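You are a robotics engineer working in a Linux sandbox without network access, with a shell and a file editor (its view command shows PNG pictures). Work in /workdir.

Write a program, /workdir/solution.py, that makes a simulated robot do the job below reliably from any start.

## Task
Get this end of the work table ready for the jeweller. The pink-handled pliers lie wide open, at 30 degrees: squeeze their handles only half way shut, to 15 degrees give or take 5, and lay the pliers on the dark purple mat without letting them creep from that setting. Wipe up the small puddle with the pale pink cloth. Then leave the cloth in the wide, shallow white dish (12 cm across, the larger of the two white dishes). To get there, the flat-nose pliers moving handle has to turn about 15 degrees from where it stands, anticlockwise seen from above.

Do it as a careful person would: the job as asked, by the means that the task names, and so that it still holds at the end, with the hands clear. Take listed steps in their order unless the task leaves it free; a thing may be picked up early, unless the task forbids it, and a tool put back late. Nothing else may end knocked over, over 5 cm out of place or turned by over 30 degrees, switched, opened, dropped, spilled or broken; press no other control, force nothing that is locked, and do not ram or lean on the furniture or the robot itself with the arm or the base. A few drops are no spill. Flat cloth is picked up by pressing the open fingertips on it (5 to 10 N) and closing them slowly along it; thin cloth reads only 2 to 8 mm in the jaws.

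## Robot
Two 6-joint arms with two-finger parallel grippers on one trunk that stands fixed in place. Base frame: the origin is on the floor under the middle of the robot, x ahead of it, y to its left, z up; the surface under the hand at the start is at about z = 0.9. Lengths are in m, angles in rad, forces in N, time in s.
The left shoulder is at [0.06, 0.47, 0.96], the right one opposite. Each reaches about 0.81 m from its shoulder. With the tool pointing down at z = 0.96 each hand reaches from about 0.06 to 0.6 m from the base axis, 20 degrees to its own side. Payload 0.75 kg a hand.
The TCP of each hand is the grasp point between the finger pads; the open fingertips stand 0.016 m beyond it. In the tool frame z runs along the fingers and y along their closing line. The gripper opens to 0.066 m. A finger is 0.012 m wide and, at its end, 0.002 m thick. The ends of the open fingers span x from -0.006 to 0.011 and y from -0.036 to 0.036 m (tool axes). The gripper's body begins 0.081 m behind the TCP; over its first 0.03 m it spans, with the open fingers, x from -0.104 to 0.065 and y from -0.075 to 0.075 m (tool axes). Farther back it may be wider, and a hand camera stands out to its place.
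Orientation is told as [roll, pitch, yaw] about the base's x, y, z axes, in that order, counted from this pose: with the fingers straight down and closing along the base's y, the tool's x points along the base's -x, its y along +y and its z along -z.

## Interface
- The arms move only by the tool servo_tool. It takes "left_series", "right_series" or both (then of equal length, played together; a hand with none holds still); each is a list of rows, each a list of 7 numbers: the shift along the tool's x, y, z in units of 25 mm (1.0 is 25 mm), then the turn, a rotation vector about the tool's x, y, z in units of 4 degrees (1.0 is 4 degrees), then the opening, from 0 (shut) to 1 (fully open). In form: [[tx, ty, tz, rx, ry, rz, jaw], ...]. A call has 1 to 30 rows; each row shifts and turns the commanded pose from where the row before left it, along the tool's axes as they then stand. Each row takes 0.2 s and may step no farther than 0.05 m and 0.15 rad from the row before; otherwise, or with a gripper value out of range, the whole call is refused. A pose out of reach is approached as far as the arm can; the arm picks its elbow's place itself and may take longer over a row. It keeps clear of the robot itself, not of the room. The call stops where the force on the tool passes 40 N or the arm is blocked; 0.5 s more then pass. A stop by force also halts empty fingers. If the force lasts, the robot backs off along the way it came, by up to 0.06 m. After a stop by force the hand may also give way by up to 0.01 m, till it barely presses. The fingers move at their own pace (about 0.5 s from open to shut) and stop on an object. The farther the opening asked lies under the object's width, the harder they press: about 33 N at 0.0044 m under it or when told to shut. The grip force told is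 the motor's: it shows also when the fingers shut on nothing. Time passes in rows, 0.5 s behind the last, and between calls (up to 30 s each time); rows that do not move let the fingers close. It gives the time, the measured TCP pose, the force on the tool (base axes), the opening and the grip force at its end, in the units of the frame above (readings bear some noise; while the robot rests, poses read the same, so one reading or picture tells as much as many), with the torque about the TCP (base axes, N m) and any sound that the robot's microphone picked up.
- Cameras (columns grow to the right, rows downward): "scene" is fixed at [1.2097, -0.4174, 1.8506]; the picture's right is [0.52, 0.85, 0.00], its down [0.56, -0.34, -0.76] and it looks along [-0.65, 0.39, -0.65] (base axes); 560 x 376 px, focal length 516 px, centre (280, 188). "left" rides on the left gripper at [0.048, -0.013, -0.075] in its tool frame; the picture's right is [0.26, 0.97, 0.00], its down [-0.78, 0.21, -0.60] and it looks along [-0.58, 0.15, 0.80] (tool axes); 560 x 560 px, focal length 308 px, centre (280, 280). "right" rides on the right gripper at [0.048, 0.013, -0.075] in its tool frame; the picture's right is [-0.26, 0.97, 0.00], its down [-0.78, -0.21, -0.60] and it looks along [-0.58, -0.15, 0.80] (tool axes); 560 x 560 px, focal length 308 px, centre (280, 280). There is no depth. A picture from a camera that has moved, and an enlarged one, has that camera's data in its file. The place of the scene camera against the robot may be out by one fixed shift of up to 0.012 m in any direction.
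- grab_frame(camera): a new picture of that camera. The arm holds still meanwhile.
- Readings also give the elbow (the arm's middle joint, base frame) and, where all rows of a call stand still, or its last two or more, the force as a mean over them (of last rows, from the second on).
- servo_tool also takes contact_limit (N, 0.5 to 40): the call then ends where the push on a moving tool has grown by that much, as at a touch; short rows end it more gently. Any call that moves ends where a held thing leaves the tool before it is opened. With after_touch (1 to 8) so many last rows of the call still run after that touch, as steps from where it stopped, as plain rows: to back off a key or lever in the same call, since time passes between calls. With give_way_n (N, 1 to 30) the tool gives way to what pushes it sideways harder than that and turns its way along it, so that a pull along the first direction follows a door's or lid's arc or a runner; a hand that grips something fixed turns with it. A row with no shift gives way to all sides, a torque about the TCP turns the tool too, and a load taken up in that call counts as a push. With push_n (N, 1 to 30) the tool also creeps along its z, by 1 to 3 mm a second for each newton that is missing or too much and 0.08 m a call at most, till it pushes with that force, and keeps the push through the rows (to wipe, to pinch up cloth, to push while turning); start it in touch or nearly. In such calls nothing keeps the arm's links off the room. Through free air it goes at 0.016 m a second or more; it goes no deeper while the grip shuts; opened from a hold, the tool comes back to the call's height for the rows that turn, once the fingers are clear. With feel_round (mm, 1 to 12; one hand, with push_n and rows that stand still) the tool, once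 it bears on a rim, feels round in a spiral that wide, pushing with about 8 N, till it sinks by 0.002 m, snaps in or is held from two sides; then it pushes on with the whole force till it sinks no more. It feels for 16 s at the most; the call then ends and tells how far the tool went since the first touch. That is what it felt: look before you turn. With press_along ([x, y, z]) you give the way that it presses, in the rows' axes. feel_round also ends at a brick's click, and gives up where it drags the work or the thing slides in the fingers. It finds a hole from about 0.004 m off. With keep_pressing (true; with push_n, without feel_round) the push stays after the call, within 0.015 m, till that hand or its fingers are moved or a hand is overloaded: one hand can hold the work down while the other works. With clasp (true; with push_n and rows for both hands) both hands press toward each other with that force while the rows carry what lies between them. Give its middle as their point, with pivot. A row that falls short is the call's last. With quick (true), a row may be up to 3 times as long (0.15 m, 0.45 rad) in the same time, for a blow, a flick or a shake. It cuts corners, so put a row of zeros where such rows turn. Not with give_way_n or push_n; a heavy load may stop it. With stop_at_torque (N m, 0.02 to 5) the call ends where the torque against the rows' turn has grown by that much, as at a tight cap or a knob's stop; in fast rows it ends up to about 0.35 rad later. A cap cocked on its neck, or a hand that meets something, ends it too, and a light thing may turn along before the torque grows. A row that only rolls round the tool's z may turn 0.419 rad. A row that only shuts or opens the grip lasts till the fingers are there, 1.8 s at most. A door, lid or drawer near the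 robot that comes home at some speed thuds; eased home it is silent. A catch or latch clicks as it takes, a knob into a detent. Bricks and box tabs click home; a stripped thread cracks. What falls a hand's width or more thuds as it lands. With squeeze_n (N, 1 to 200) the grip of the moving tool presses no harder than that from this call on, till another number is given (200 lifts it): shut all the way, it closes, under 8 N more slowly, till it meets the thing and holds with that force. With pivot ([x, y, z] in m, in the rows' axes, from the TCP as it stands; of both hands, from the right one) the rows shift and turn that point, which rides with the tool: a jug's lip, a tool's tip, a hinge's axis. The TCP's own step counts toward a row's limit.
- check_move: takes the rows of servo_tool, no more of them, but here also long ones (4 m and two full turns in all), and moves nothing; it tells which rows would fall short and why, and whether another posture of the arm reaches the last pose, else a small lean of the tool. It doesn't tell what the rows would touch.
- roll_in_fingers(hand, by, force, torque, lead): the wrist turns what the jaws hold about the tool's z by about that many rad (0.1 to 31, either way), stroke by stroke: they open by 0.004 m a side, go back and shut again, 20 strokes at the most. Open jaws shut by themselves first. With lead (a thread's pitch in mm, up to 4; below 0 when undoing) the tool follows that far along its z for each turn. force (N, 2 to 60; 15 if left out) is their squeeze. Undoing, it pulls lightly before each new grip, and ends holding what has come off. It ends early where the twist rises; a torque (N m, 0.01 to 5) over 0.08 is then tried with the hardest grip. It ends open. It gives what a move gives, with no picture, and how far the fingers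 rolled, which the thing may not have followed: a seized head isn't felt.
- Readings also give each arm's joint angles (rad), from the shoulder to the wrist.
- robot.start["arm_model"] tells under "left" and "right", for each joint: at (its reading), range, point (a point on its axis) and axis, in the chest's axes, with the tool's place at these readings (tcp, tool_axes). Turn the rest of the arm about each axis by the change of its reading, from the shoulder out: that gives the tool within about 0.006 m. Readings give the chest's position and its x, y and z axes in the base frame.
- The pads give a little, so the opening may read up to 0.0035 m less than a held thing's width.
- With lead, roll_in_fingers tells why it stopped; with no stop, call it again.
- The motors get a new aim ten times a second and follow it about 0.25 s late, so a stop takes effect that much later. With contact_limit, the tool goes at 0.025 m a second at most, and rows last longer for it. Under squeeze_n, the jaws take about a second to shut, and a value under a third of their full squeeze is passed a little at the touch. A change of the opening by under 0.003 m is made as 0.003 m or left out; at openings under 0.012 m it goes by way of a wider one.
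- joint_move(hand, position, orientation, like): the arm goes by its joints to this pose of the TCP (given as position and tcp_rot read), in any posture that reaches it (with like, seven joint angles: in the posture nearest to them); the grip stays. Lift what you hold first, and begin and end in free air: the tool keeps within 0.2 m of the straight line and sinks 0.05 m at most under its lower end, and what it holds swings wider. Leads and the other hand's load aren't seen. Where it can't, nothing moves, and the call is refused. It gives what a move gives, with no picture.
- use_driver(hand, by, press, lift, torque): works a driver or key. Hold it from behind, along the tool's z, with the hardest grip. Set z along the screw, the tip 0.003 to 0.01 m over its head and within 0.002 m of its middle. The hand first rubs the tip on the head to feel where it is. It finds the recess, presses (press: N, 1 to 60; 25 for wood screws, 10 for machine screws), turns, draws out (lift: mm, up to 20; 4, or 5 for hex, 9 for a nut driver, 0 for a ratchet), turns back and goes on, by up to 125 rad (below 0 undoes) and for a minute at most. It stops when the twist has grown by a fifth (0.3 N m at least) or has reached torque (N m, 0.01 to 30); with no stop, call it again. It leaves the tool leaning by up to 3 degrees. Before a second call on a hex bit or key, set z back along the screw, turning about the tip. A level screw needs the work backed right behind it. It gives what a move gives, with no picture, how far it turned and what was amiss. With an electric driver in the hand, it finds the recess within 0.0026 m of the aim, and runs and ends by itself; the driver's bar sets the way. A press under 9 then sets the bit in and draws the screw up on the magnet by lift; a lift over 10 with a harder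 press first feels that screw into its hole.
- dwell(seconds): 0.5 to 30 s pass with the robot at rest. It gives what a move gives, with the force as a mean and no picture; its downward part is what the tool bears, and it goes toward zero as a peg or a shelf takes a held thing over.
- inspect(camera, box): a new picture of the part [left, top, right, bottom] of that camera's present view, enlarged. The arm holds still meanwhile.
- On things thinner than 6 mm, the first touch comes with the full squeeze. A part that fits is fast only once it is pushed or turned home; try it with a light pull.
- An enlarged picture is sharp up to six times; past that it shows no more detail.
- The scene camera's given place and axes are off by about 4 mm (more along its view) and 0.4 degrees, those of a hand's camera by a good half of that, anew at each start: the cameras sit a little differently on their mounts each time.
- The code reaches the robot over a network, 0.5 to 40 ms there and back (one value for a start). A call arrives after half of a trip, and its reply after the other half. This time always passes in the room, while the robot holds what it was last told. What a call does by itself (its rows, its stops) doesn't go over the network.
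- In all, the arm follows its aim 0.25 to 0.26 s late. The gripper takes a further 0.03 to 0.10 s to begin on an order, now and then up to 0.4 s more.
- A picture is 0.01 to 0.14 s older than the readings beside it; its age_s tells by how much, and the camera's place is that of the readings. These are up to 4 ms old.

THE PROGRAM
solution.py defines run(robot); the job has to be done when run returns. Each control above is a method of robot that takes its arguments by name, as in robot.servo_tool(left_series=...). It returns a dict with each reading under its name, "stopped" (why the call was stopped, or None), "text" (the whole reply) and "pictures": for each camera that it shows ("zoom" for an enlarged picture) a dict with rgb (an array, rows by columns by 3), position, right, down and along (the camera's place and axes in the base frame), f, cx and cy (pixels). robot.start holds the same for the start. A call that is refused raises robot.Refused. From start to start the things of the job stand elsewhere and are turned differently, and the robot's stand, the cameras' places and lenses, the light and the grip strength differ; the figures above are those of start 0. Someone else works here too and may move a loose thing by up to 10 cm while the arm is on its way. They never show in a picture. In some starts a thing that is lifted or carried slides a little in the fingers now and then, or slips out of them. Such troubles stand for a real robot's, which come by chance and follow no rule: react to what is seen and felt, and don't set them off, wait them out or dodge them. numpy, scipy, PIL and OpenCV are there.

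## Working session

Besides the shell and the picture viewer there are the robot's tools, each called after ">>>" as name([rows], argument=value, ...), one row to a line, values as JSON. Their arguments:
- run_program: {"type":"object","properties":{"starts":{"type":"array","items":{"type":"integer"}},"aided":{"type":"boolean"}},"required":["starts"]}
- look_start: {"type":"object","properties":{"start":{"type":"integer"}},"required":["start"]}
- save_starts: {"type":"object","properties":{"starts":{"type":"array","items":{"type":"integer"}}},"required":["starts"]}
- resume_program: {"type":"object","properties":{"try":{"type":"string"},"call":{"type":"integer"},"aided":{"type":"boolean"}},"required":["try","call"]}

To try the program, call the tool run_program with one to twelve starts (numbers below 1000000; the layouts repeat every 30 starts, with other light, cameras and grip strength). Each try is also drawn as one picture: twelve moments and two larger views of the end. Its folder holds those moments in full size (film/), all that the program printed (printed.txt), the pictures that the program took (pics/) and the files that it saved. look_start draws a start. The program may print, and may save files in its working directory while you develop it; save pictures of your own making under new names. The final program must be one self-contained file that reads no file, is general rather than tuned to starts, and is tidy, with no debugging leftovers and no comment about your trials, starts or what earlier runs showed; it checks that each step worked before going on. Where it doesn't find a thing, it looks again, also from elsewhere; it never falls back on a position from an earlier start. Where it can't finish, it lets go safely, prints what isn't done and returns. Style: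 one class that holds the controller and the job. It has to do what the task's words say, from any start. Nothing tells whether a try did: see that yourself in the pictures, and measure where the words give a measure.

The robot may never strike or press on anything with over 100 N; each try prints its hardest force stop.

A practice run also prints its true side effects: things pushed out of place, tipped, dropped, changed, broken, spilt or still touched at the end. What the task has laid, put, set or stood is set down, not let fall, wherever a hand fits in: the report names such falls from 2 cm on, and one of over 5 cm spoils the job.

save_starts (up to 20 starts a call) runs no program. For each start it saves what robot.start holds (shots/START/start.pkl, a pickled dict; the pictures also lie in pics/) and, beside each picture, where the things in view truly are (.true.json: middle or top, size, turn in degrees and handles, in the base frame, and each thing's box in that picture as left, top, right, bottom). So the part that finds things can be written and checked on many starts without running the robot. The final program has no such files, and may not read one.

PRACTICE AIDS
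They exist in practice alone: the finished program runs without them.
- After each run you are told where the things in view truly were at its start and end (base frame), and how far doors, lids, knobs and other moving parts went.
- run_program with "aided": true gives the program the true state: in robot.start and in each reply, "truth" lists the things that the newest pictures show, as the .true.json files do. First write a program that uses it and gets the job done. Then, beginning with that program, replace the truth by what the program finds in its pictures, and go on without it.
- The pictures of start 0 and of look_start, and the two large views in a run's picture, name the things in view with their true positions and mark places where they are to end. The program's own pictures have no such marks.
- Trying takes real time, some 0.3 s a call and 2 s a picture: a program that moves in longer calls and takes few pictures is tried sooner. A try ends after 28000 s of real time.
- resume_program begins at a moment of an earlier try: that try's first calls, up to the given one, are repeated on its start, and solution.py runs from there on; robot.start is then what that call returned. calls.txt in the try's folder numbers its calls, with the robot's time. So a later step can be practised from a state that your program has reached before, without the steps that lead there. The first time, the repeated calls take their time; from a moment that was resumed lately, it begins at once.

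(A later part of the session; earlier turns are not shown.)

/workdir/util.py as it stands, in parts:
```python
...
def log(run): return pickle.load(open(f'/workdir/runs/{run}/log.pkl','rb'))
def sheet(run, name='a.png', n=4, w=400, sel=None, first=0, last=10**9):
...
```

```bash
cd /workdir && cat src/c_pliers.py
```

```text
    # ---- the pliers

    def surface_under(self, pliers):
        return self.mat[2] if inside_mat(self.mat, pliers_middle(pliers)) > 0 else TABLE

    def see_pliers(self, hand, matched=True):
        """Find the pliers in a hand's picture; their size in it also tells the hand's height."""
        view = self.look(hand) if matched else self.hand_view(hand)
        surface = self.surface_under(self.pliers)
        found = find_pliers(view, surface, np.r_[self.pliers[:2], surface + PLIERS_HALF_HEIGHT, self.pliers[3:]])
        if found is None or found['overlap'] < 0.85:
            anew = find_pliers(view, surface)
            if anew is not None and (found is None or anew['overlap'] > found['overlap']):
                found = anew
        self.log('   pliers', found and (found['pose'] * [1000, 1000, 1000, 57.3, 57.3], round(found['scale'], 3), round(found['overlap'], 2), round(found['shown'], 2)), TP(self))
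        if found is None:
            return False
        self.pliers = found['pose']
        if found['shown'] > 0.5:
            pivot = self.pliers[:3]
            self.correct(hand, view, dict(view, position=pivot + (view['position'] - pivot) * found['scale']))
        return True

    def view_pliers(self, hand, yaw):
        """Bring a hand's camera over the pliers and look, following them if they have been moved."""
        self.rise(hand, 0.055)
        self.set_jaw(hand, OPENING)
        for _ in range(3):
            middle = self.pliers[:3] + 0.04 * heading(self.pliers[3])
            if self.travel(hand, *self.viewpoint(hand, middle, 0.085, yaw)) or not self.see_pliers(hand):
                return False
            if np.linalg.norm(self.pliers[:3] + 0.04 * heading(self.pliers[3]) - middle) < 0.025:
                break
        return True

    def plan_setting(self, hand):
        """The pose that has the fingertips on either side of the two grips, or None."""
        along = self.pliers[3]
        spot = self.pliers[:3] + 0.026 * heading(along)
        options = []
        for skew in np.radians([0, 4, -4, 8, -8, 12, -12]):
            for pitch in np.radians(np.arange(-27, 28, 3)):
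                axes = aim(along + np.pi + skew, pitch, along + skew)
                position = spot - axes @ PAD_EDGE
                cost = self.strain(hand, position + 0.012 * UP, axes) + abs(pitch) + 2 * abs(skew)
                options.append((cost, position, axes))
        best = min(options, key=lambda option: option[0])
        return None if best[0] == np.inf else best[1:]

    def plan_grip(self, hand):
        """The pose for a grip on one handle from which the pliers can be laid on the mat, or None."""
        options = []
        for side in (1, -1):
            along = self.pliers[3] + side * (self.pliers[4] / 2 + HOLD[2])
            spot = self.pliers[:3] + turn((along - side * HOLD[2]) * UP) @ (HOLD * [1, side, 0])
            for flip in (np.pi, 0.0):
                for pitch in np.radians(np.arange(-36, 37, 4)):
                    for roll in np.radians([0, 4, -4, 8, -8]):
                        axes = turn(roll * heading(along)) @ aim(along + flip, pitch, along)
                        position = spot - axes @ PAD
                        cost = self.strain(hand, position + 0.012 * UP, axes) + abs(pitch) + 3 * abs(roll)
                        options.append((cost + 0.3 * (flip == 0), position, axes))
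        plans = [(cost + self.plan_laying(hand, position, axes)[0], position, axes)
                 for cost, position, axes in sorted(options, key=lambda option: option[0])[:30]]
        best = min(plans, key=lambda plan: plan[0])
        return None if best[0] == np.inf else best[1:]

    def plan_laying(self, hand, position, axes):
        """For a hand that holds the pliers at this pose: the cost of laying them along the middle of the mat,
        and the poses of the hand and of the pliers then."""
        middle, plans = at_height(self.mat, self.mat[2] + PLIERS_HALF_HEIGHT), []
        for off in (0, 0.15, -0.15, 0.3, -0.3, 0.6, -0.6, 1.0, -1.0):
            for along in self.mat[3] + off + np.array([0, np.pi]):
                angle = wrap(along - self.pliers[3])
                rotation = turn(angle * UP)
                moved, moved_axes = middle + rotation @ (position - pliers_middle(self.pliers)), rotation @ axes
                swing = abs(wrap(swing_and_yaw(moved_axes)[1] - self.outward(hand, moved))
                            - wrap(swing_and_yaw(axes)[1] - self.outward(hand, position)))
                plans.append((2 * abs(off) + 0.08 * swing + self.strain(hand, moved + 0.02 * UP, moved_axes),
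                              moved, moved_axes,
                              np.r_[middle + rotation @ (self.pliers[:3] - pliers_middle(self.pliers)), along, self.pliers[4]]))
        return min(plans, key=lambda plan: plan[0])

    def plan_drawing(self, hand):
        """The pose that has the fingertips between the handles, or None."""
        spot = self.pliers[:3] + 0.05 * heading(self.pliers[3])
        axes = self.stance(hand, [spot + 0.012 * UP], PAD, 52)[1]
        return None if axes is None else (spot - axes @ PAD, axes)

    def close_in(self, hand, plan, opening):
        """Bring the fingertips down at the pliers, planning anew at each look; gives the last planned pose or None."""
        step = plan(hand)
        if step is None or not self.view_pliers(hand, swing_and_yaw(step[1])[1]):
            return None
        for height in (0.035, 0.035, 0.035, 0.016, 0.016, 0.016):
            step = plan(hand)
            if step is None:
                return None
            goal, axes = step[0] + height * UP, step[1]
            position, now = self.pose(hand)
            aside, askew = np.linalg.norm((position - goal)[:2]), np.linalg.norm(rotvec(axes @ now.T))
            if height > 0.02 and aside < 0.012 and askew < 0.1 and position[2] < goal[2] + 0.02:
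                continue
            if height < 0.02 and aside < 0.003 and askew < 0.05 and position[2] < goal[2] + 0.008:
                break
            if aside > 0.03 or askew > 0.3:
                self.rise(hand, 0.06)
                self.travel(hand, self.within_reach(hand, at_height(goal, TABLE + 0.07), axes), axes)
            goal = self.within_reach(hand, goal, axes)
            self.go(hand, goal, axes, step=0.015)
            self.settle(hand, goal, axes, 0.0015 if height < 0.02 else 0.004)
            show(self, hand, 'close_in')
            if not self.see_pliers(hand, matched=False):
                return None
        step = plan(hand)
        if step is None or np.linalg.norm((self.pose(hand)[0] - step[0])[:2]) > 0.012:
            return None
        self.settle(hand, at_height(step[0], self.pose(hand)[0][2]), step[1])
        self.set_jaw(hand, opening)
        landed = self.touch_down(hand, self.surface_under(self.pliers))
        show(self, hand, f'landed {landed}')
        return step if landed else None

    def squeeze_pliers(self, hand):
        """Squeeze the handles half shut, a little at a time."""
        if self.close_in(hand, self.plan_setting, OPENING) is None:
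            return
        for _ in range(16):
            if not self.see_pliers(hand, matched=False) or self.pliers[4] < HALF_SHUT + np.radians(1.2):
                break
            position, axes = self.pose(hand)
            along = (position + axes @ PAD_EDGE - self.pliers[:3]) @ heading(self.pliers[3])
            span, width = span_across_grips(self.pliers[4], along), self.width(hand)
            left = span - span_across_grips(HALF_SHUT, along)
            self.log('   along', round(along * 1000, 1), 'span', round(span * 1000, 1), 'left', round(left * 1000, 1))
            if left < JAW_STEP:
                self.set_jaw(hand, width + JAW_STEP + 0.001)
            self.set_jaw(hand, width - min(left, JAW_STEP + 0.0001))
            show(self, hand, 'squeezed')
        self.ease_jaw(hand, OPENING)

    def trim_opening(self, hand):
        """Turn the held handle about the pivot till the pliers are half shut again; the other half lies still."""
        for _ in range(6):
            if not self.see_pliers(hand, matched=False):
                return
            position, axes = self.pose(hand)
            self.log('   hand off', axes.T @ (position + axes @ PAD - self.pliers[:3]) * 1000)
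            miss = HALF_SHUT - self.pliers[4]
            if abs(miss) < np.radians(1.6):
                return
            side = np.sign(np.cross(heading(self.pliers[3]), position - self.pliers[:3])[2])
            rotation = turn(side * np.clip(0.9 * miss, -0.1, 0.1) * UP)
            self.nudge(hand, (rotation - np.eye(3)) @ (position - self.pliers[:3]), rotation, step=0.003)
            show(self, hand, 'trimmed')

    def draw_pliers_nearer(self, hand):
        """Slide pliers that lie too far off for a grip toward the arm."""
        if self.close_in(hand, self.plan_drawing, 0.0) is not None:
            position, axes = self.pose(hand)
            shift = -0.07 * heading(self.outward(hand, position))
            self.slide(hand, [position + TIP * axes[:, 2] + shift], 1.5, 0.005)
            self.pliers[:3] += 0.5 * shift
            show(self, hand, 'drawn')

    def see_mat(self, hand):
        """Find the mat again from two sides, as a hand over it hides a part from each; tells whether it was seen."""
        seen = False
        for view in (self.scene_view(self.mat[:3], 0.19), self.hand_view(hand)):
            mat = find_mat(view, self.mat)
            self.log('   mat', None if mat is None else mat * [1000, 1000, 1000, 57.3], TM(self))
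            if mat is not None:
                self.mat, seen = mat, True
        return seen

    def carry_pliers(self, hand):
        """Take the pliers by one handle, which leaves their joint unloaded, and set them down on the mat."""
        if self.close_in(hand, self.plan_grip, 0.033) is None:
            return
        self.see_pliers(hand, matched=False); st = self.plan_grip(hand); self.log('   landed off', self.pose(hand)[1].T @ (self.pose(hand)[0] - st[0]) * 1000 if st else None)
        self.ease_jaw(hand, 0.0135)
        show(self, hand, 'eased')
        self.set_jaw(hand, 0.0)
        show(self, hand, 'gripped')
        if 0.006 < self.width(hand) < 0.018:
            self.trim_opening(hand)
            if not self.pliers_on_mat():
                self.move_to_mat(hand)
        self.ease_jaw(hand, 0.031)
        show(self, hand, 'open')

    def move_to_mat(self, hand):
        """Lift the held pliers a little, bring them over the mat, wherever that lies by then, and lower them."""
        held, lying = self.pose(hand), self.pliers
        lost = self.go(hand, self.within_reach(hand, held[0] + 0.035 * UP, held[1]), held[1], step=0.008)
        for _ in range(3):
            short = held[0][2] + CARRY - self.pose(hand)[0][2]
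            if not lost and short > 0.003:
                lost = self.nudge(hand, short * UP, step=0.006)
        show(self, hand, 'lifted')
        for _ in range(4):
            cost, goal, axes, laid = self.plan_laying(hand, *held)
            if lost or cost == np.inf or np.linalg.norm((goal - self.pose(hand)[0])[:2]) < 0.015:
                break
            lost = self.glide(hand, at_height(goal, held[0][2] + CARRY), axes) or self.holds_nothing(hand)
            lying = laid
            self.see_mat(hand)
        if not lost and not self.holds_nothing(hand):
            if cost < np.inf:
                self.settle(hand, goal + 0.02 * UP, axes, 0.003)
                lying = laid
            self.touch_down(hand, self.surface_under(lying), 2.0)
            show(self, hand, 'set')
        self.pliers = lying
        if not self.holds_nothing(hand):
            self.trim_opening(hand)

    def pliers_on_mat(self):
        ends = [line[-1] for line in grip_lines(self.pliers)] + [self.pliers[:3] - 0.04 * heading(self.pliers[3])]
        return inside_mat(self.mat, pliers_middle(self.pliers)) > 0.03 and inside_mat(self.mat, ends).min() > -0.022

    def tend_pliers(self):
        """Squeeze the pliers half shut and lay them on the mat, till a close look shows both."""
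        self.mat = self.seek('mat', find_mat, self.mat)
        self.pliers = self.seek('pliers', find_pliers, self.pliers)['pose']
        hand, seen = self.nearer_hand(self.mat), False
        for _ in range(12):
            miss = np.degrees(self.pliers[4] - HALF_SHUT)
            self.log('TEND', seen, round(miss, 1), self.pliers_on_mat())
            if miss > 6:
                (self.squeeze_pliers if self.plan_setting(hand) else self.draw_pliers_nearer)(hand)
            elif abs(miss) > 3.5 or not self.pliers_on_mat():
                (self.carry_pliers if self.plan_grip(hand) else self.draw_pliers_nearer)(hand)
            elif seen:
                return
            seen = self.view_pliers(hand, swing_and_yaw(self.pose(hand)[1])[1])
            if not seen:
                self.pliers = self.seek('pliers', find_pliers, self.pliers)['pose']
            if not seen or inside_mat(self.mat, pliers_middle(self.pliers)) > -0.03 and not self.see_mat(hand):
                self.mat, seen = self.seek('mat', find_mat, self.mat), False
        raise RuntimeError('the pliers could not be brought half shut onto the mat')
```

```bash
cd /workdir && cat src/d_cloth.py src/e_job.py src/dev.py exp.py mk.sh lg.sh res.py util.py
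```

```text
    # ---- the cloth

    def holder(self):
        return next((hand for hand in HANDS if not self.holds_nothing(hand)), None)

    def whole_cloth(self, view):
        """The cloth in a view that shows most of its edge, on whatever it lies; or None."""
        cloth = find_cloth(view)
        if cloth is not None and self.dish is not None and np.linalg.norm(cloth['middle'] - self.dish) < DISH_RADIUS:
            cloth = find_cloth(view, self.dish[2])
        self.log('   cloth', cloth and (cloth['middle'] * 1000, round(cloth['shown'], 2), round(cloth['height'] * 1000)), TC(self))
        return cloth if cloth is not None and cloth['shown'] > 0.6 else None

    def upright_over(self, hand, spot):
        """The cost and the tool axes for taking up or putting down the cloth at a spot."""
        return self.stance(hand, [spot + 0.01 * UP, spot + HANG * UP], most=60)

    def pinch_cloth(self, hand):
        """Press the open fingertips on the middle of the cloth, shut them slowly and lift it."""
        self.rise(hand, 0.08)
        self.set_jaw(hand, OPENING)
        for _ in range(3):
            spot = self.cloth['middle']
            self.travel(hand, *self.viewpoint(hand, spot, 0.16))
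            cloth = self.whole_cloth(self.look(hand))
            if cloth is None:
                return
            self.cloth = cloth
            if np.linalg.norm(cloth['middle'] - spot) < 0.04:
                break
        spot = self.cloth['middle']
        axes = self.upright_over(hand, spot)[1]
        if axes is None:
            return
        hover = spot + (0.025 + self.cloth['height']) * UP - TIP * axes[:, 2]
        self.travel(hand, hover, axes, step=0.02)
        self.settle(hand, hover, axes, 0.004)
        overlap = cloth_overlap(self.hand_view(hand), self.cloth)
        self.log('   overlap', round(overlap, 2), TC(self)); show(self, hand, 'hover')
        if overlap < 0.6:
            self.rise(hand, 0.1)
            return
        if self.cloth['height'] > 0.02:
            self.set_jaw(hand, 0.046)
        self.touch_down(hand, spot[2])
        self.play(hand, [self.command[hand]] * 4, **self.pushing(hand, 7))
        self.set_jaw(hand, 0.0, rows=12, **self.pushing(hand, 7))
        show(self, hand, 'pinched')
        self.rise(hand, HANG + TIP)
        show(self, hand, 'lifted')

    def hang_over(self, hand, spot):
        """Bring the hanging cloth over a spot."""
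        axes = self.upright_over(hand, spot)[1]
        if axes is None:
            raise RuntimeError(f'the {hand} hand cannot reach {np.round(spot[:2], 2)}')
        position = spot + HANG * UP - TIP * axes[:, 2]
        if not self.travel(hand, position, axes, step=0.025):
            self.settle(hand, position, axes, 0.004)

    def put_cloth_down(self, hand, spot):
        """Lower the hanging cloth till it lies in a heap, let it go and draw the hand back."""
        above, axes = self.pose(hand)
        position = spot + 0.034 * UP - TIP * axes[:, 2]
        self.go(hand, position, axes, step=0.008)
        self.settle(hand, position, axes, 0.004)
        show(self, hand, 'lowered')
        self.set_jaw(hand, 0.04, rows=6)
        self.nudge(hand, -0.03 * axes[:, 2], step=0.008)
        self.go(hand, above, axes, step=0.015)
        self.cloth = dict(self.cloth, middle=spot)
        self.park(hand)

    def take_cloth(self, hand):
        """Get the cloth into this hand, by way of the other hand and the table if need be."""
        for _ in range(8):
            holder = self.holder()
            if holder == hand:
                return
            if holder is not None:
                self.hang_over(holder, self.room)
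                if self.holder():
                    self.put_cloth_down(holder, self.room)
            self.cloth = self.seek('cloth', self.whole_cloth, self.cloth and self.cloth['middle'])
            picker = hand if self.upright_over(hand, self.cloth['middle'])[0] < 1.1 else self.nearer_hand(self.cloth['middle'])
            self.park(other(picker))
            self.pinch_cloth(picker)
        raise RuntimeError('the cloth cannot be picked up')

    def wiping_stance(self, hand, wet):
        return self.stance(hand, [wet.mean(0) + 0.02 * heading(k * np.pi / 2) for k in range(4)], most=48)

    def wipe(self, hand, wet):
        """Set the cloth down beside the wet place, slide it in and rub in circles."""
        middle, axes = wet.mean(0), self.wiping_stance(hand, wet)[1]
        if axes is None:
            raise RuntimeError('the puddle is out of reach')
        side = bearing(self.cloth['middle'] - middle)
        start = middle + 0.075 * heading(side)
        self.travel(hand, start + HANG * UP - TIP * axes[:, 2], axes, step=0.02)
        if self.holder() and not self.go(hand, start + 0.02 * UP - TIP * axes[:, 2], axes, step=0.01):
            self.touch_down(hand, TABLE)
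            show(self, hand, 'wipe start')
            circles = [middle + 0.02 * heading(side + np.pi + k * np.pi / 4) for k in range(17)]
            self.slide(hand, circles + [middle + 0.03 * heading(side)], 4)
            show(self, hand, 'wipe end')
        self.rise(hand, HANG + TIP)
        self.cloth = dict(self.cloth, middle=start)

    def drops(self, view):
        return find_drops(view, self.puddle.mean(0))

    def dry_table(self):
        """Wipe up the puddle, and again what a look shows to be left of it."""
        wet = self.puddle
        for _ in range(4):
            costs = {hand: self.wiping_stance(hand, wet)[0] for hand in HANDS}
            hand = self.nearer_hand(self.dish)
            hand = hand if costs[hand] < 0.7 else min(HANDS, key=costs.get)
            self.log('wipe costs', costs)
            self.take_cloth(hand)
            self.wipe(hand, wet)
            if self.holder():
                self.hang_over(hand, self.room)
            wet = self.seek('place of the puddle', self.drops, self.puddle.mean(0))
            self.log('DROPS', len(wet) * 0.04, wet.mean(0) * 1000 if len(wet) else '')
            if len(wet) < DROPS:
                return
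        raise RuntimeError('the table is still wet')

    def near_dish(self, view):
        dish = find_dish(view, self.dish)
        self.log('   dish', None if dish is None else dish * 1000, TD(self))
        return dish

    def stow_cloth(self):
        """Lay the cloth in the dish, till a look with the hands clear shows it there."""
        for _ in range(4):
            hand = self.nearer_hand(self.dish)
            self.take_cloth(hand)
            for _ in range(3):
                dish = self.dish
                self.hang_over(hand, dish)
                again = self.near_dish(self.scene_view(dish, 0.19))
                if again is None and self.holder():
                    self.hang_over(hand, self.room)
                    self.dish = self.seek('dish', self.near_dish, dish)
                    self.hang_over(hand, self.dish)
                    break
                self.dish = dish if again is None else again
                if np.linalg.norm(self.dish - dish) < 0.012:
                    break
            if self.holder():
                self.put_cloth_down(hand, self.dish)
            if self.cloth_stowed():
                return
        raise RuntimeError('the cloth does not lie well in the dish')

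    def cloth_stowed(self):
        def judge(view):
            dish = self.near_dish(view)
            return None if dish is None else (dish, cloth_in_dish(view, dish))

        self.dish, inside = self.seek('dish', judge, self.dish)
        self.log('STOWED', inside, TC(self))
        return inside

    # ---- the job

    def survey(self):
        """Draw the arms in, map the table and find the press, which the arms have to keep clear of."""
        self.area = find_table(self.map[0])
        for hand in HANDS:
            self.park(hand)
            self.set_jaw(hand, OPENING)
        self.map = [self.scene_view()]
        self.map.append(self.scene_view(np.array([0.47, 0.0, TABLE]), 0.26))
        press = find_press(self.map[0])
        for outward in (-0.9, -0.4, -0.1, -0.6):
            if press is None:
                self.travel('left', self.tucked('left', outward, 0.24)[0], aim(outward, 0.2, outward))
                press = find_press(self.look('left'))
        if press is None:
            raise RuntimeError('the press, which stands in the way of the left arm, cannot be found')
        self.obstacles = np.vstack([np.linspace(*rod, 10) for rod in PRESS_RODS]) + np.r_[press, 0]
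        self.log('press', press * 1000)
        self.park('left')

    def survey_cloth(self):
        for hand in HANDS:
            self.park(hand)
        self.puddle = self.seek('puddle', find_puddle)
        self.dish = self.seek('dish', find_dish)
        self.map[2:] = [self.scene_view(np.array([0.47, 0.0, TABLE]), 0.26)]
        self.room = find_room(self.scene_view(), list(self.shoulder.values()))
        self.log('puddle', self.puddle.mean(0) * 1000, len(self.puddle) * 0.04, 'dish', self.dish * 1000, 'room', self.room * 1000)


import pickle as _pk
np.set_printoptions(precision=1, suppress=True, linewidth=200)
_LOG = []
_TXT = open('dev.txt', 'w')
def _log(self, *a):
    print(f"[{self.state['time_s']:.0f}s #{len(_LOG)}]", *a, file=_TXT, flush=True)
Job.log = _log
class _Rec:
    def __init__(s, r): s.r = r; s.start = r.start; s.Refused = r.Refused; _LOG.append(('start', {}, dict(r.start)))
    def __getattr__(s, n):
        def f(**k):
            rep = getattr(s.r, n)(**k); _LOG.append((n, k, rep))
            if rep.get('stopped'): print('      STOP', len(_LOG) - 1, n, rep['stopped'], file=_TXT, flush=True)
            return rep
        return f
def T(job, name, key='centre'):
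    for n, k, rep in reversed(_LOG):
        for o in rep.get('truth', []):
            if o['name'] == name and key in o: return o
def show(job, h, tag=''):
    p, R = job.pose(h); sw, yaw = swing_and_yaw(R); s = job.state
    m = T(job, 'flat-nose pliers moving handle'); b = T(job, 'flat-nose pliers')
    job.log(tag, 'p', p * 1000, 'swing', np.degrees(sw[:2]), 'yaw %.1f' % np.degrees(yaw), 'F', s[h + '_ft_force'], 'w %.1f g %.1f' % (job.width(h) * 1000, s[h + '_grip_force']),
            '' if m is None or b is None else f"TRUE piv {m['pivot']} open {m['now']} yaw {b['yaw']} tilt {b['tilt']}")
def pl(p): return 'None' if p is None else f"{p[0] * [1000, 1000, 1000, 57.3, 57.3]} q={p[1]:.2f}"
def _ckpt(self, name):
    self.log('CKPT', name, 'call', len(_LOG) - 1)
    _pk.dump({k: v for k, v in self.__dict__.items() if k != 'robot'}, open(f'ckpt_{name}.pkl', 'wb'))
Job.ckpt = _ckpt
def resumed(robot, run, name):
    j = Job(robot); st = dict(robot.start)
    j.__dict__.update(_pk.load(open(f'/workdir/runs/{run}/ckpt_{name}.pkl', 'rb'))); j.state.update(st)
    return j
def C(j):
    c = T(j, 'polishing cloth')
    return {k: c[k] for k in c if k not in ('name', 'box', 'corners')}
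def run(robot):
    try:
        main(_Rec(robot))
    finally:
        _pk.dump(_LOG, open('log.pkl', 'wb'))
def TP(j):
    m = T(j, 'flat-nose pliers moving handle'); b = T(j, 'flat-nose pliers')
    return '' if m is None or b is None else f"TRUE {m['pivot']} open {m['now']} yaw {b['yaw']} tilt {b['tilt']}"
def TM(j):
    m = T(j, 'bead mat', 'yaw')
    return '' if m is None else f"TRUE {m.get('centre') or m.get('top')} {m['yaw']}"
def TC(j):
    m = T(j, 'polishing cloth', 'name')
    return '' if m is None else f"TRUE {m.get('centre') or m.get('top')} {m.get('size')}"
def TD(j):
    m = T(j, 'drip dish', 'name')
    return '' if m is None else f"TRUE {m.get('centre') or m.get('top')}"
def main(robot):
    j = Job(robot)
    j.survey()
    j.ckpt('survey')
    j.tend_pliers()
    j.survey_cloth()
    j.ckpt('pliers')
    j.dry_table()
    j.ckpt('dry')
    j.stow_cloth()
cd /workdir; cat src/a_head.py src/b_core.py src/c_pliers.py $( [ -f src/d_cloth.py ] && echo src/d_cloth.py ) $( [ -f src/e_job.py ] && echo src/e_job.py ) src/dev.py exp.py > solution.py; python3 -m py_compile solution.py
# compact log view
sed -e 's/np.float64(\([-0-9.e]*\))/\1/g' -e 's/array(\(\[[^]]*\]\))/\1/g' -e 's/ F \[[^]]*\]//' -e 's/  */ /g' -e 's/\[ /[/g' -e 's/^\[[0-9]*s /[/' runs/$1/dev.txt | grep -v "travel\|touch:\|close_in" 
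import sys,glob,pickle,re,numpy as np
n=sys.argv[1]
for d in sorted(glob.glob(f'/workdir/runs/{n}_start*'),key=lambda d:int(d.split('start')[-1])):
    t=open(d+'/dev.txt').read()
    print(d.split('/')[-1],'tend',len(re.findall('TEND',t)),'trim',len(re.findall('trimmed',t)),'pinch',len(re.findall('pinched',t)),'drops',re.findall(r'DROPS ([\d.]+)',t),'stow',re.findall(r'STOWED (\w+)',t),'stops',len(re.findall('STOP',t)),'looks',' '.join(a+('' if b=='True' else '!') for a,b in re.findall(r'look \w+ ([\d.]+) (\w+)',t)))
import pickle, json, numpy as np, cv2
def load(s): return pickle.load(open(f'/workdir/shots/{s}/start.pkl','rb'))
def truth(s,cam='scene'): return json.load(open(f'/workdir/shots/{s}/pics/000_{cam}.true.json'))['things']
def save(name,rgb): cv2.imwrite('/workdir/v/'+name, cv2.cvtColor(np.ascontiguousarray(rgb),cv2.COLOR_RGB2BGR))
def grid(ims,n):
    h=max(i.shape[0] for i in ims); w=max(i.shape[1] for i in ims)
    rows=(len(ims)+n-1)//n
    out=np.zeros((rows*h,n*w,3),np.uint8)
    for k,i in enumerate(ims):
        out[(k//n)*h:(k//n)*h+i.shape[0],(k%n)*w:(k%n)*w+i.shape[1]]=i
    return out
def proj(pic, P):
    d = np.asarray(P, float) - pic['position']
    z = d @ pic['along']
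    return np.stack([pic['cx'] + pic['f'] * (d @ pic['right']) / z, pic['cy'] + pic['f'] * (d @ pic['down']) / z], -1)
def rect(pic, c, ang, half, res, z):
    n=int(2*half/res)
    a=(np.arange(n)+0.5)*res-half
    U,V=np.meshgrid(a,-a)
    P=np.stack([c[0]+U*np.cos(ang)-V*np.sin(ang), c[1]+U*np.sin(ang)+V*np.cos(ang), np.full_like(U,z)],-1)
    q=proj(pic,P).astype(np.float32)-0.5
    return cv2.remap(pic['rgb'],q[...,0],q[...,1],cv2.INTER_LINEAR)
def log(run): return pickle.load(open(f'/workdir/runs/{run}/log.pkl','rb'))
def sheet(run, name='a.png', n=4, w=400, sel=None, first=0, last=10**9):
    L=log(run); ims=[]
    for i,(m,k,r) in enumerate(L):
        if m in('grab_frame','inspect') and first<=i<=last and (sel is None or sel(i,m,k)):
            p=list(r['pictures'].values())[-1]['rgb']
            s=w/max(p.shape[:2]); p=cv2.resize(p,None,fx=s,fy=s,interpolation=cv2.INTER_AREA).copy()
            cv2.putText(p,str(i),(4,18),0,0.6,(255,0,0),2); ims.append(p)
    save(name,grid(ims,n))
```

```bash
cd /workdir && sh lg.sh 019_start0 | cut -c1-230 | tail -90; cat runs/019_start0/printed.txt | tail -20
```

```text
[#9] press [456.1 422.8 900. ]
[#9] CKPT survey call 8
[#11] TEND False 15.5 False
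[#15] look right 0.67 True error [-3.1 0.2 -0.5] [-12.1 4.9 -4.1]
[#15] pliers ([494.8, -67.2, 905. , 128.7, 29.2], 1.008, 0.94, 1.0) TRUE [0.508, -0.074, 0.905] open 30.0 yaw -37.0 tilt 0
[#18] pliers ([496.7, -67.9, 905. , 127.6, 29.5], 1.006, 0.94, 1.0) TRUE [0.508, -0.074, 0.905] open 30.0 yaw -37.0 tilt 0
[#20] pliers ([496.8, -67.8, 905. , 127.6, 29.5], 0.998, 0.94, 1.0) TRUE [0.508, -0.074, 0.905] open 30.0 yaw -37.0 tilt 0
[#23] pliers ([496.2, -67.2, 905. , 127.5, 29.5], 1.0, 0.94, 0.95) TRUE [0.508, -0.074, 0.905] open 30.0 yaw -37.0 tilt 0
[#25] pliers ([496.3, -67.1, 905. , 127.5, 29.5], 0.999, 0.94, 0.98) TRUE [0.508, -0.074, 0.905] open 30.0 yaw -37.0 tilt 0
[#27] pliers ([496.2, -67.2, 905. , 127.5, 29.5], 1.0, 0.94, 0.98) TRUE [0.508, -0.074, 0.905] open 30.0 yaw -37.0 tilt 0
[#32] landed False p [486.6 -55.5 921. ] swing [25.1 11.1] yaw -64.7 w 66.1 g 0.0 TRUE piv [0.508, -0.073, 0.905] open 30.0 yaw -37.0 tilt 0
[#37] look right 0.56 True error [-3.6 0.4 -0.5] [-13.4 5.8 -5.1]
[#37] pliers ([493.4, -65.8, 905. , 128.6, 28.9], 1.014, 0.95, 1.0) TRUE [0.508, -0.073, 0.905] open 30.0 yaw -37.0 tilt 0
[#37] TEND True 13.9 False
[#41] look right 0.56 False error [-3.6 0.3 -0.4] [-12.9 5.8 -5.4]
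[#41] pliers ([493.5, -66.2, 905. , 128.7, 28.9], 0.999, 0.95, 1.0) TRUE [0.508, -0.073, 0.905] open 30.0 yaw -37.0 tilt 0
[#45] pliers ([495.1, -66.2, 905. , 127.6, 29.4], 1.013, 0.94, 1.0) TRUE [0.508, -0.073, 0.905] open 30.0 yaw -37.0 tilt 0
[#47] pliers ([495.1, -65.7, 905. , 127.5, 29.4], 0.999, 0.94, 0.98) TRUE [0.508, -0.073, 0.905] open 30.0 yaw -37.0 tilt 0
[#49] pliers ([494.7, -65.6, 905. , 127.5, 29.5], 0.997, 0.94, 0.98) TRUE [0.508, -0.073, 0.905] open 30.0 yaw -37.0 tilt 0
[#51] pliers ([494.8, -65.5, 905. , 127.5, 29.5], 1.001, 0.94, 0.98) TRUE [0.508, -0.073, 0.905] open 30.0 yaw -37.0 tilt 0
[#58] landed True p [483.7 -55.8 915.9] swing [24.7 11.9] yaw -64.3 w 66.1 g 0.1 TRUE piv [0.508, -0.073, 0.905] open 30.0 yaw -37.0 tilt 0
[#59] pliers ([494.4, -65.1, 905. , 127.3, 29.6], 1.001, 0.94, 0.95) TRUE [0.508, -0.073, 0.905] open 30.0 yaw -37.0 tilt 0
[#59] along 26.3 span 53.9 left 10.7
[#60] squeezed p [483.5 -55.8 915.9] swing [24.7 11.9] yaw -64.3 w 63.5 g 1.0 TRUE piv [0.509, -0.073, 0.905] open 29.5 yaw -37.0 tilt 0
[#61] pliers ([494.9, -64.8, 905. , 127.2, 29.1], 1.0, 0.94, 0.95) TRUE [0.509, -0.073, 0.905] open 29.5 yaw -37.0 tilt 0
[#61] along 26.5 span 53.7 left 10.3
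[#62] squeezed p [483.5 -55.8 915.9] swing [24.6 11.9] yaw -64.3 w 60.8 g 1.5 TRUE piv [0.509, -0.073, 0.905] open 28.7 yaw -38.0 tilt 0
[#63] pliers ([495.2, -64.6, 905. , 127. , 28.3], 0.999, 0.94, 0.95) TRUE [0.509, -0.073, 0.905] open 28.7 yaw -38.0 tilt 0
[#63] along 26.4 span 52.9 left 9.7
[#64] squeezed p [483.4 -55.8 915.8] swing [24.6 11.9] yaw -64.3 w 58.1 g 0.6 TRUE piv [0.509, -0.072, 0.905] open 27.7 yaw -39.0 tilt 0
[#65] pliers ([495.3, -64.3, 905. , 126.6, 27.5], 1.005, 0.94, 0.95) TRUE [0.509, -0.072, 0.905] open 27.7 yaw -39.0 tilt 0
[#65] along 26.4 span 52.4 left 9.1
[#66] squeezed p [483.3 -55.7 916.3] swing [24.6 11.9] yaw -64.3 w 55.5 g 0.7 TRUE piv [0.51, -0.072, 0.905] open 26.9 yaw -39.0 tilt 0
[#67] pliers ([496.2, -63.9, 905. , 126.7, 26.5], 0.996, 0.94, 0.95) TRUE [0.51, -0.072, 0.905] open 26.9 yaw -39.0 tilt 0
[#67] along 26.6 span 51.8 left 8.3
[#68] squeezed p [483. -55.9 915.9] swing [24.5 11.9] yaw -64.2 w 52.4 g 0.3 TRUE piv [0.51, -0.072, 0.905] open 24.0 yaw -40.0 tilt 0
[#69] pliers ([496.5, -64. , 905. , 127.2, 23.6], 0.998, 0.94, 0.95) TRUE [0.51, -0.072, 0.905] open 24.0 yaw -40.0 tilt 0
[#69] along 26.9 span 50.1 left 6.2
[#70] squeezed p [483.8 -55.5 915.7] swing [24.6 11.7] yaw -64.3 w 49.8 g 0.0 TRUE piv [0.51, -0.072, 0.905] open 16.5 yaw -43.0 tilt 0
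[#71] pliers ([496.6, -64.5, 905. , 128. , 16.1], 1.004, 0.94, 0.92) TRUE [0.51, -0.072, 0.905] open 16.5 yaw -43.0 tilt 0
[#77] look right 0.65 True error [-2.6 0.5 -0.5] [-12.6 4.6 -4.1]
[#77] pliers ([496.7, -65.9, 905. , 129. , 15.7], 1.002, 0.94, 1.0) TRUE [0.51, -0.072, 0.905] open 16.5 yaw -43.0 tilt 0
[#77] TEND True 0.7 False
[#81] look right 0.64 True error [-1.6 0.1 -0.6] [-11.7 3. -3.2]
[#81] pliers ([498.1, -66.8, 905. , 129. , 16.4], 0.993, 0.94, 1.0) TRUE [0.51, -0.072, 0.905] open 16.5 yaw -43.0 tilt 0
[#83] pliers ([496.6, -65.2, 905. , 129.2, 16.5], 1.015, 0.91, 0.88) TRUE [0.51, -0.072, 0.905] open 16.5 yaw -43.0 tilt 0
[#85] pliers ([497. , -65.3, 905. , 129.3, 16.4], 0.994, 0.91, 0.85) TRUE [0.51, -0.072, 0.905] open 16.5 yaw -43.0 tilt 0
[#91] pliers ([496.8, -65.1, 905. , 129.2, 16.5], 1.004, 0.89, 0.82) TRUE [0.51, -0.072, 0.905] open 16.5 yaw -43.0 tilt 0
[#98] landed True p [455.2 -46.2 916.6] swing [2.7 -6.5] yaw -29.6 w 33.1 g 0.7 TRUE piv [0.51, -0.072, 0.905] open 16.5 yaw -43.0 tilt 0
[#99] pliers ([497.1, -65.1, 905. , 129.2, 16.5], 0.999, 0.86, 0.78) TRUE [0.51, -0.072, 0.905] open 16.5 yaw -43.0 tilt 0
[#99] landed off [-0.5 2.6 -0.1]
[#100] eased p [455.7 -46.1 915.7] swing [2.7 -6.5] yaw -29.6 w 14.1 g 7.0 TRUE piv [0.511, -0.071, 0.905] open 14.5 yaw -44.0 tilt 4
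[#101] gripped p [455.7 -46.1 915.7] swing [2.7 -6.5] yaw -29.6 w 13.3 g 32.4 TRUE piv [0.511, -0.071, 0.905] open 14.5 yaw -44.0 tilt 4
[#102] pliers ([499. , -64.7, 905. , 128.5, 16.1], 0.979, 0.89, 0.7) TRUE [0.511, -0.071, 0.905] open 14.5 yaw -44.0 tilt 4
[#102] hand off [46.2 -4.2 -1.2]
 STOP 103 servo_tool stopped in row 5 (right hand): the held thing left the tool; the commanded pose is now the measured one
[#104] lifted p [452.9 -52.2 959.2] swing [2. -5.8] yaw -29.7 w 0.0 g 23.7 TRUE piv [0.503, -0.075, 0.905] open 21.1 yaw -41.0 tilt 0
[#105] open p [452.6 -51.9 959.5] swing [2.1 -5.8] yaw -29.7 w 31.2 g 0.1 TRUE piv [0.503, -0.075, 0.905] open 21.1 yaw -41.0 tilt 0
[#109] look right 0.64 True error [-2.1 0.5 -0.8] [-10.2 3.8 -5.3]
[#109] pliers ([489.7, -68.9, 905. , 128.2, 20.6], 0.992, 0.93, 1.0) TRUE [0.503, -0.075, 0.905] open 21.1 yaw -41.0 tilt 0
[#109] TEND True 5.6 False
[#113] look right 0.66 True error [-2.1 0.5 -0.7] [-1.9 4.6 -15.8]
[#113] pliers ([490. , -68.8, 905. , 128.2, 20.9], 0.993, 0.93, 1.0) TRUE [0.503, -0.075, 0.905] open 21.1 yaw -41.0 tilt 0
[#116] pliers ([490. , -70.7, 905. , 127.6, 21.9], 0.984, 0.85, 0.82) TRUE [0.503, -0.075, 0.905] open 21.1 yaw -41.0 tilt 0
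[#121] pliers ([528.1, -129.3, 905. , 124. , 22.1], 0.924, 0.85, 0.72) TRUE [0.503, -0.075, 0.905] open 21.1 yaw -41.0 tilt 0
    ~~~~~~~~~^^^^^^^^^^^^^
  File "solution.py", line 864, in rise
    self.go(hand, self.within_reach(hand, goal, axes), axes, step=0.015)
    ~~~~~~~^^^^^^^^^^^^^^^^^^^^^^^^^^^^^^^^^^^^^^^^^^^^^^^^^^^^^^^^^^^^^
  File "solution.py", line 671, in go
    return self.play(hand, self.between(hand, self.command[hand], self.for_motors(hand, position, axes), step),
           ~~~~~~~~~^^^^^^^^^^^^^^^^^^^^^^^^^^^^^^^^^^^^^^^^^^^^^^^^^^^^^^^^^^^^^^^^^^^^^^^^^^^^^^^^^^^^^^^^^^^
                     **options)
                     ^^^^^^^^^^
  File "solution.py", line 662, in play
    stopped = self.note(self.robot.servo_tool(**{hand + '_series': rows}, **options))['stopped']
                        ~~~~~~~~~~~~~~~~~~~~~^^^^^^^^^^^^^^^^^^^^^^^^^^^^^^^^^^^^^^^
  File "solution.py", line 1423, in f
    rep = getattr(s.r, n)(**k); _LOG.append((n, k, rep))
           ~~~~~~~~~~~~^^
Refused: row 1 steps farther than a row can; nothing moved
```

```bash
cd /workdir && cat > t26.py <<'EOF'
from util import *
import sys
np.set_printoptions(precision=2,suppress=True,linewidth=200)
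L=log(sys.argv[1]); h=sys.argv[2]
for i in range(int(sys.argv[3]),min(len(L),int(sys.argv[4]))):
    m,k,r=L[i]
    rows=k.get(h+'_series')
    print(i,m,{a:b for a,b in k.items() if 'series' not in a and a!='press_along'},None if rows is None else (len(rows),np.array(rows)[:,:6].sum(0)),np.array(r[h+'_position'])*1000,np.degrees(r[h+'_tcp_rot']),np.array(r[h+'_joint angles']),r[h+'_gripper_width'],r.get('stopped'))
EOF
python3 t26.py 019_start0 right 100 125
python3 -c "
from util import *
sheet('019_start0','a.png',4,380,first=96,last=125)"
```

```text
100 servo_tool {} (1, array([0., 0., 0., 0., 0., 0.])) [467.8 -49.3 918.6] [  6.99  -3.61 -29.39] [ 0.81  0.81  0.    0.78 -0.03  1.42  1.32] 0.0133 NoneTraceback (most recent call last):
  File "/workdir/t26.py", line 8, in <module>
    print(i,m,{a:b for a,b in k.items() if 'series' not in a and a!='press_along'},None if rows is None else (len(rows),np.array(rows)[:,:6].sum(0)),np.array(r[h+'_position'])*1000,np.degrees(r[h+'_tcp_rot']),np.array(r[h+'_joint angles']),r[h+'_gripper_width'],r.get('stopped'))
                                                                                                                                                              ~^^^^^^^^^^^^^^^
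KeyError: 'right_position'
```

View /workdir/v/a.png

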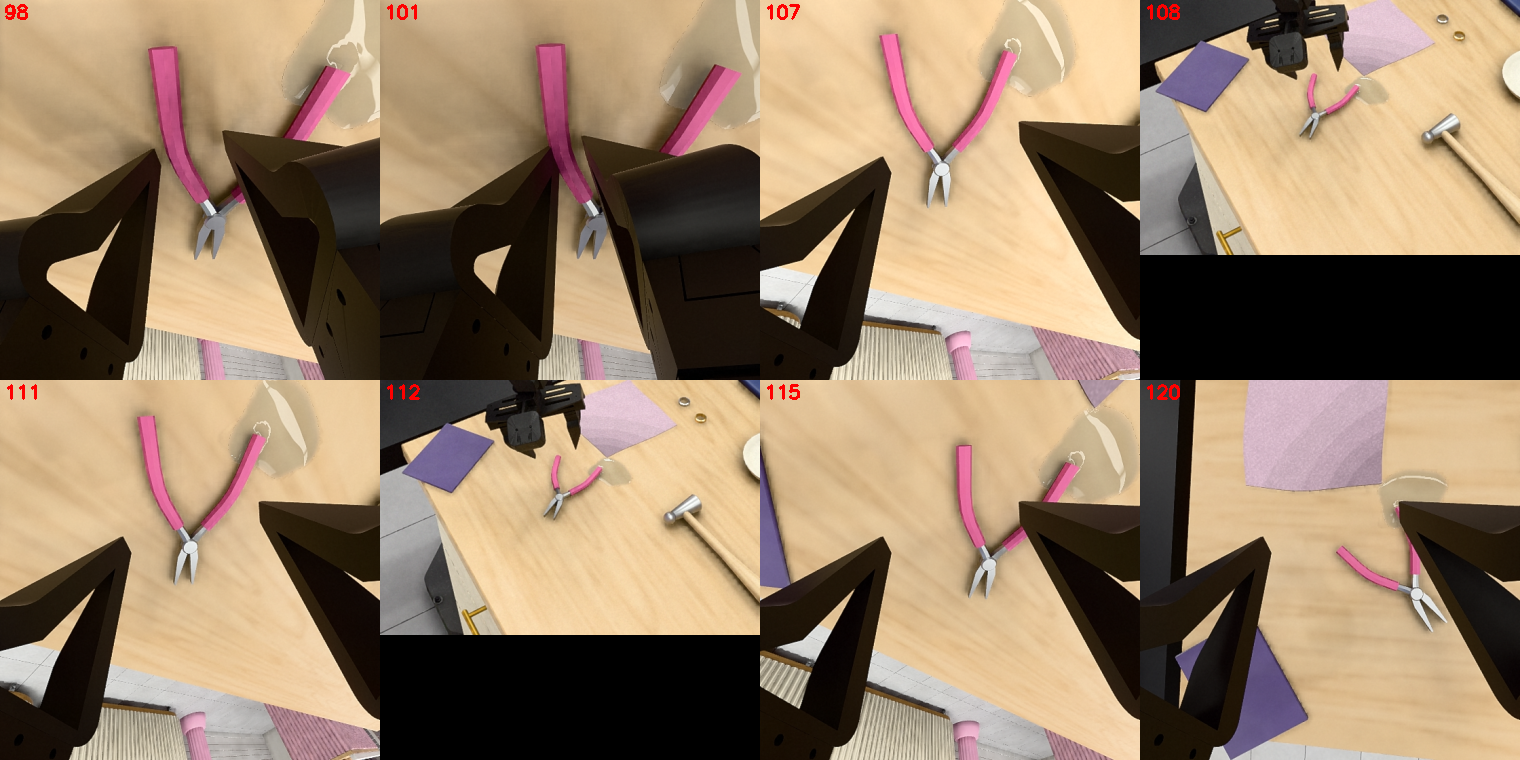

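```bash
cd /workdir && cat > t26.py <<'EOF'
from util import *
import sys
np.set_printoptions(precision=2,suppress=True,linewidth=200)
L=log(sys.argv[1]); h=sys.argv[2]
for i in range(int(sys.argv[3]),min(len(L),int(sys.argv[4]))):
    m,k,r=L[i]
    if h+'_position' not in r: print(i,m,k, [x for x in r if x not in('pictures','truth')][:6]); continue
    rows=k.get(h+'_series')
    print(i,m,{a:b for a,b in k.items() if 'series' not in a and a!='press_along'},None if rows is None else (len(rows),np.array(rows)[:,:6].sum(0)),np.array(r[h+'_position'])*1000,np.degrees(r[h+'_tcp_rot']),np.array(r[h+'_joint angles']),r[h+'_gripper_width'],r.get('stopped'))
EOF
python3 t26.py 019_start0 right 100 125; python3 -c "
from util import *
L=log('019_start0')
for i in (109,110,116,117,118,119): print(i,L[i][2]['text'][:700],'\n')"
```

```text
100 servo_tool {} (1, array([0., 0., 0., 0., 0., 0.])) [467.8 -49.3 918.6] [  6.99  -3.61 -29.39] [ 0.81  0.81  0.    0.78 -0.03  1.42  1.32] 0.0133 None
101 grab_frame {'camera': 'right'} ['stopped', 'text', 'taken']
102 servo_tool {} (5, array([-0.04, -0.05, -1.39, -0.04, -0.  , -0.01])) [462.  -55.5 925. ] [  4.58  -2.98 -29.39] [ 0.81  0.81  0.    0.75 -0.03  1.49  1.32] 0.0133 None
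103 servo_tool {} (5, array([-0.07,  0.13, -1.05,  0.  ,  0.  ,  0.  ])) [462.9 -54.3 964.3] [  6.02  -3.32 -29.45] [ 0.81  0.81  0.    0.63 -0.03  1.58  1.32] 0.0 stopped in row 5 (right hand): the held thing left the tool; the commanded pose is now the measured one
104 servo_tool {} (30, array([0., 0., 0., 0., 0., 0.])) [462.6 -54.  964.6] [  6.07  -3.32 -29.45] [ 0.81  0.81  0.    0.63 -0.03  1.58  1.32] 0.0312 None
105 servo_tool {} (1, array([0., 0., 0., 0., 0., 0.])) [462.5 -54.1 964.6] [  6.02  -3.32 -29.45] [ 0.81  0.81  0.    0.63 -0.03  1.58  1.32] 0.0661 None
106 servo_tool {} (2, array([-0.24,  0.33, -1.05, -2.76,  0.04,  0.08])) [468.2 -51.6 979.1] [ 15.81  -2.92 -29.51] [0.79 0.65 0.   0.89 0.03 1.32 1.29] 0.0661 None
107 grab_frame {'camera': 'right'} ['stopped', 'text', 'taken']
108 inspect {'camera': 'scene', 'box': [150, 195, 366, 366]} ['stopped', 'text', '2.20 times; it has an f, cx and cy of its own']
109 servo_tool {} (1, array([0., 0., 0., 0., 0., 0.])) [467.8 -52.  978.6] [ 15.81  -2.81 -29.51] [0.79 0.65 0.   0.9  0.03 1.32 1.29] 0.0661 None
110 servo_tool {} (1, array([ 0.25, -0.34, -0.24, -0.22,  0.  , -0.45])) [460.4 -58.2 982.9] [ 16.5   -3.21 -28.42] [0.79 0.59 0.   0.98 0.03 1.28 1.27] 0.0661 None
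111 grab_frame {'camera': 'right'} ['stopped', 'text', 'taken']
112 inspect {'camera': 'scene', 'box': [146, 193, 365, 367]} ['stopped', 'text', '2.16 times; it has an f, cx and cy of its own']
113 servo_tool {} (3, array([ 0.71, -0.66,  0.55,  2.39,  0.98, -0.13])) [438.2 -63.8 983.2] [  9.    -0.4  -26.81] [0.81 0.63 0.   0.89 0.04 1.46 1.27] 0.0661 None
114 servo_tool {} (1, array([0.06, 0.03, 0.19, 0.58, 0.18, 0.15])) [437.  -62.5 977.9] [  6.47   0.63 -27.27] [0.81 0.68 0.   0.82 0.04 1.53 1.29] 0.0661 None
115 grab_frame {'camera': 'right'} ['stopped', 'text', 'taken']
116 servo_tool {} (14, array([ 2.41, -6.02, -4.75, -2.88, -0.73, -0.89])) [ 309.1 -187.6 1055. ] [ 17.07  -2.69 -24.29] [ 0.82 -0.14  0.    1.77  0.06  1.21  1.22] 0.0661 None
117 servo_tool {} (9, array([ 0.21,  5.74,  2.31, -1.67,  5.71, 12.19])) [ 403.4  -69.  1062.1] [ 13.69  34.61 -64.4 ] [0.68 0.31 0.   1.28 0.55 1.19 1.76] 0.0661 None
118 servo_tool {} (3, array([-0.22,  0.67,  1.1 ,  0.  ,  0.  , -0.  ])) [ 421.3  -53.6 1041. ] [ 13.12  34.78 -65.09] [0.68 0.4  0.   1.21 0.55 1.18 1.76] 0.0661 None
119 servo_tool {} (2, array([0.04, 0.11, 0.23, 0.47, 0.39, 1.25])) [ 423.1  -45.3 1037.8] [  8.48  37.3  -70.19] [0.68 0.44 0.   1.16 0.59 1.2  1.83] 0.0661 None
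120 grab_frame {'camera': 'right'} ['stopped', 'text', 'taken']
121 servo_tool {} (30, array([  7.51,   0.38, -16.26,  -1.8 ,  -2.04,  -5.91])) [ 387.   -91.8 1239.7] [ 18.91  31.4  -58.73] [0.68 0.52 0.   0.28 0.48 1.86 2.05] 0.0661 None
109 time_s: 120.4
left_position: [0.2753, 0.5097, 1.098]
left_tcp_rot: [-0.019, 0.002, 0.178]
left_ft_force: [-0.5, 0.9, 0.0]
left_mean force: [-0.04, -0.02, 0.02]
left_moment: [-0.02, -0.02, -0.01]
left_gripper_width: 0.0661
left_grip_force: 0.0
left_joint angles: [-0.199, -0.452, 0.0, 1.883, 0.019, 1.714, -0.019]
left_elbow: [-0.016, 0.455, 1.256]
right_position: [0.4678, -0.052, 0.9786]
right_tcp_rot: [0.276, -0.049, -0.515]
right_ft_force: [19.9, 20.2, 4.3]
right_mean force: [19.85, 20.93, 4.12]
right_moment: [-0.25, 0.14, -0.05]
right_gripper_width: 0.0661
right_grip_force: 0.1
right_joint angles: [0.789, 0.649, 0.0, 0.895, 0.028, 1.318, 1.292]
right_elbow: [0.2212, -0.3078, 1.1631]
right j 

110 time_s: 121.2
left_position: [0.2753, 0.5097, 1.098]
left_tcp_rot: [-0.019, 0.002, 0.178]
left_ft_force: [-0.2, 0.0, 0.4]
left_moment: [0.0, 0.02, -0.01]
left_gripper_width: 0.0661
left_grip_force: 0.1
left_joint angles: [-0.199, -0.452, 0.0, 1.883, 0.019, 1.714, -0.019]
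left_elbow: [-0.016, 0.455, 1.256]
right_position: [0.4604, -0.0582, 0.9829]
right_tcp_rot: [0.288, -0.056, -0.496]
right_ft_force: [20.4, 21.4, 5.7]
right_moment: [-0.27, 0.14, -0.03]
right_gripper_width: 0.0661
right_grip_force: 0.1
right_joint angles: [0.789, 0.593, 0.0, 0.983, 0.031, 1.276, 1.271]
right_elbow: [0.213, -0.3161, 1.1752]
right joints allow a turn about the tool's z of: [1.745, -4.189]
chest position: [-0.0, 

116 time_s: 129.3
left_position: [0.2753, 0.5096, 1.098]
left_tcp_rot: [-0.019, 0.002, 0.178]
left_ft_force: [-0.7, 0.1, -1.0]
left_moment: [-0.02, -0.03, 0.0]
left_gripper_width: 0.0661
left_grip_force: 0.0
left_joint angles: [-0.199, -0.452, 0.0, 1.883, 0.019, 1.714, -0.019]
left_elbow: [-0.016, 0.455, 1.256]
right_position: [0.3091, -0.1876, 1.055]
right_tcp_rot: [0.298, -0.047, -0.424]
right_ft_force: [11.1, 11.1, 6.7]
right_moment: [-0.08, 0.21, -0.01]
right_gripper_width: 0.0661
right_grip_force: 0.1
right_joint angles: [0.82, -0.136, 0.0, 1.772, 0.056, 1.208, 1.223]
right_elbow: [0.073, -0.4569, 1.2651]
right joints allow a turn about the tool's z of: [1.745, -4.189]
chest position: [-0.0 

117 time_s: 131.6
left_position: [0.2753, 0.5097, 1.098]
left_tcp_rot: [-0.019, 0.002, 0.178]
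left_ft_force: [-0.3, -0.3, -0.6]
left_moment: [0.02, 0.01, -0.01]
left_gripper_width: 0.0661
left_grip_force: 0.0
left_joint angles: [-0.199, -0.452, 0.0, 1.883, 0.019, 1.714, -0.019]
left_elbow: [-0.016, 0.455, 1.256]
right_position: [0.4034, -0.069, 1.0621]
right_tcp_rot: [0.239, 0.604, -1.124]
right_ft_force: [-15.0, -11.2, -8.0]
right_moment: [0.06, -0.29, -0.14]
right_gripper_width: 0.0661
right_grip_force: 0.1
right_joint angles: [0.679, 0.309, 0.0, 1.281, 0.546, 1.189, 1.763]
right_elbow: [0.175, -0.377, 1.2279]
right joints allow a turn about the tool's z of: [1.222, -4.712]
chest position: [-0 

118 time_s: 132.7
left_position: [0.2753, 0.5097, 1.098]
left_tcp_rot: [-0.019, 0.002, 0.178]
left_ft_force: [-0.9, 0.3, 0.3]
left_moment: [-0.03, -0.02, -0.01]
left_gripper_width: 0.0661
left_grip_force: 0.1
left_joint angles: [-0.199, -0.452, 0.0, 1.883, 0.019, 1.714, -0.019]
left_elbow: [-0.016, 0.455, 1.256]
right_position: [0.4213, -0.0536, 1.041]
right_tcp_rot: [0.229, 0.607, -1.136]
right_ft_force: [-15.4, -13.2, -5.5]
right_moment: [-0.27, 0.14, 0.16]
right_gripper_width: 0.0661
right_grip_force: 0.0
right_joint angles: [0.679, 0.401, 0.0, 1.208, 0.553, 1.175, 1.763]
right_elbow: [0.1939, -0.362, 1.2129]
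right joints allow a turn about the tool's z of: [1.222, -4.712]
chest position: [-0 

119 time_s: 133.6
left_position: [0.2753, 0.5097, 1.098]
left_tcp_rot: [-0.019, 0.002, 0.178]
left_ft_force: [0.0, 0.0, 0.2]
left_moment: [0.01, 0.05, 0.01]
left_gripper_width: 0.0661
left_grip_force: 0.2
left_joint angles: [-0.199, -0.452, 0.0, 1.883, 0.019, 1.714, -0.019]
left_elbow: [-0.016, 0.455, 1.256]
right_position: [0.4231, -0.0453, 1.0378]
right_tcp_rot: [0.148, 0.651, -1.225]
right_ft_force: [-18.0, -13.2, -7.6]
right_moment: [0.07, -0.31, -0.14]
right_gripper_width: 0.0661
right_grip_force: 0.0
right_joint angles: [0.677, 0.443, 0.0, 1.162, 0.59, 1.201, 1.826]
right_elbow: [0.2021, -0.3561, 1.2059]
right joints allow a turn about the tool's z of: [1.222, -4.887]
chest position: [-0.0 
```

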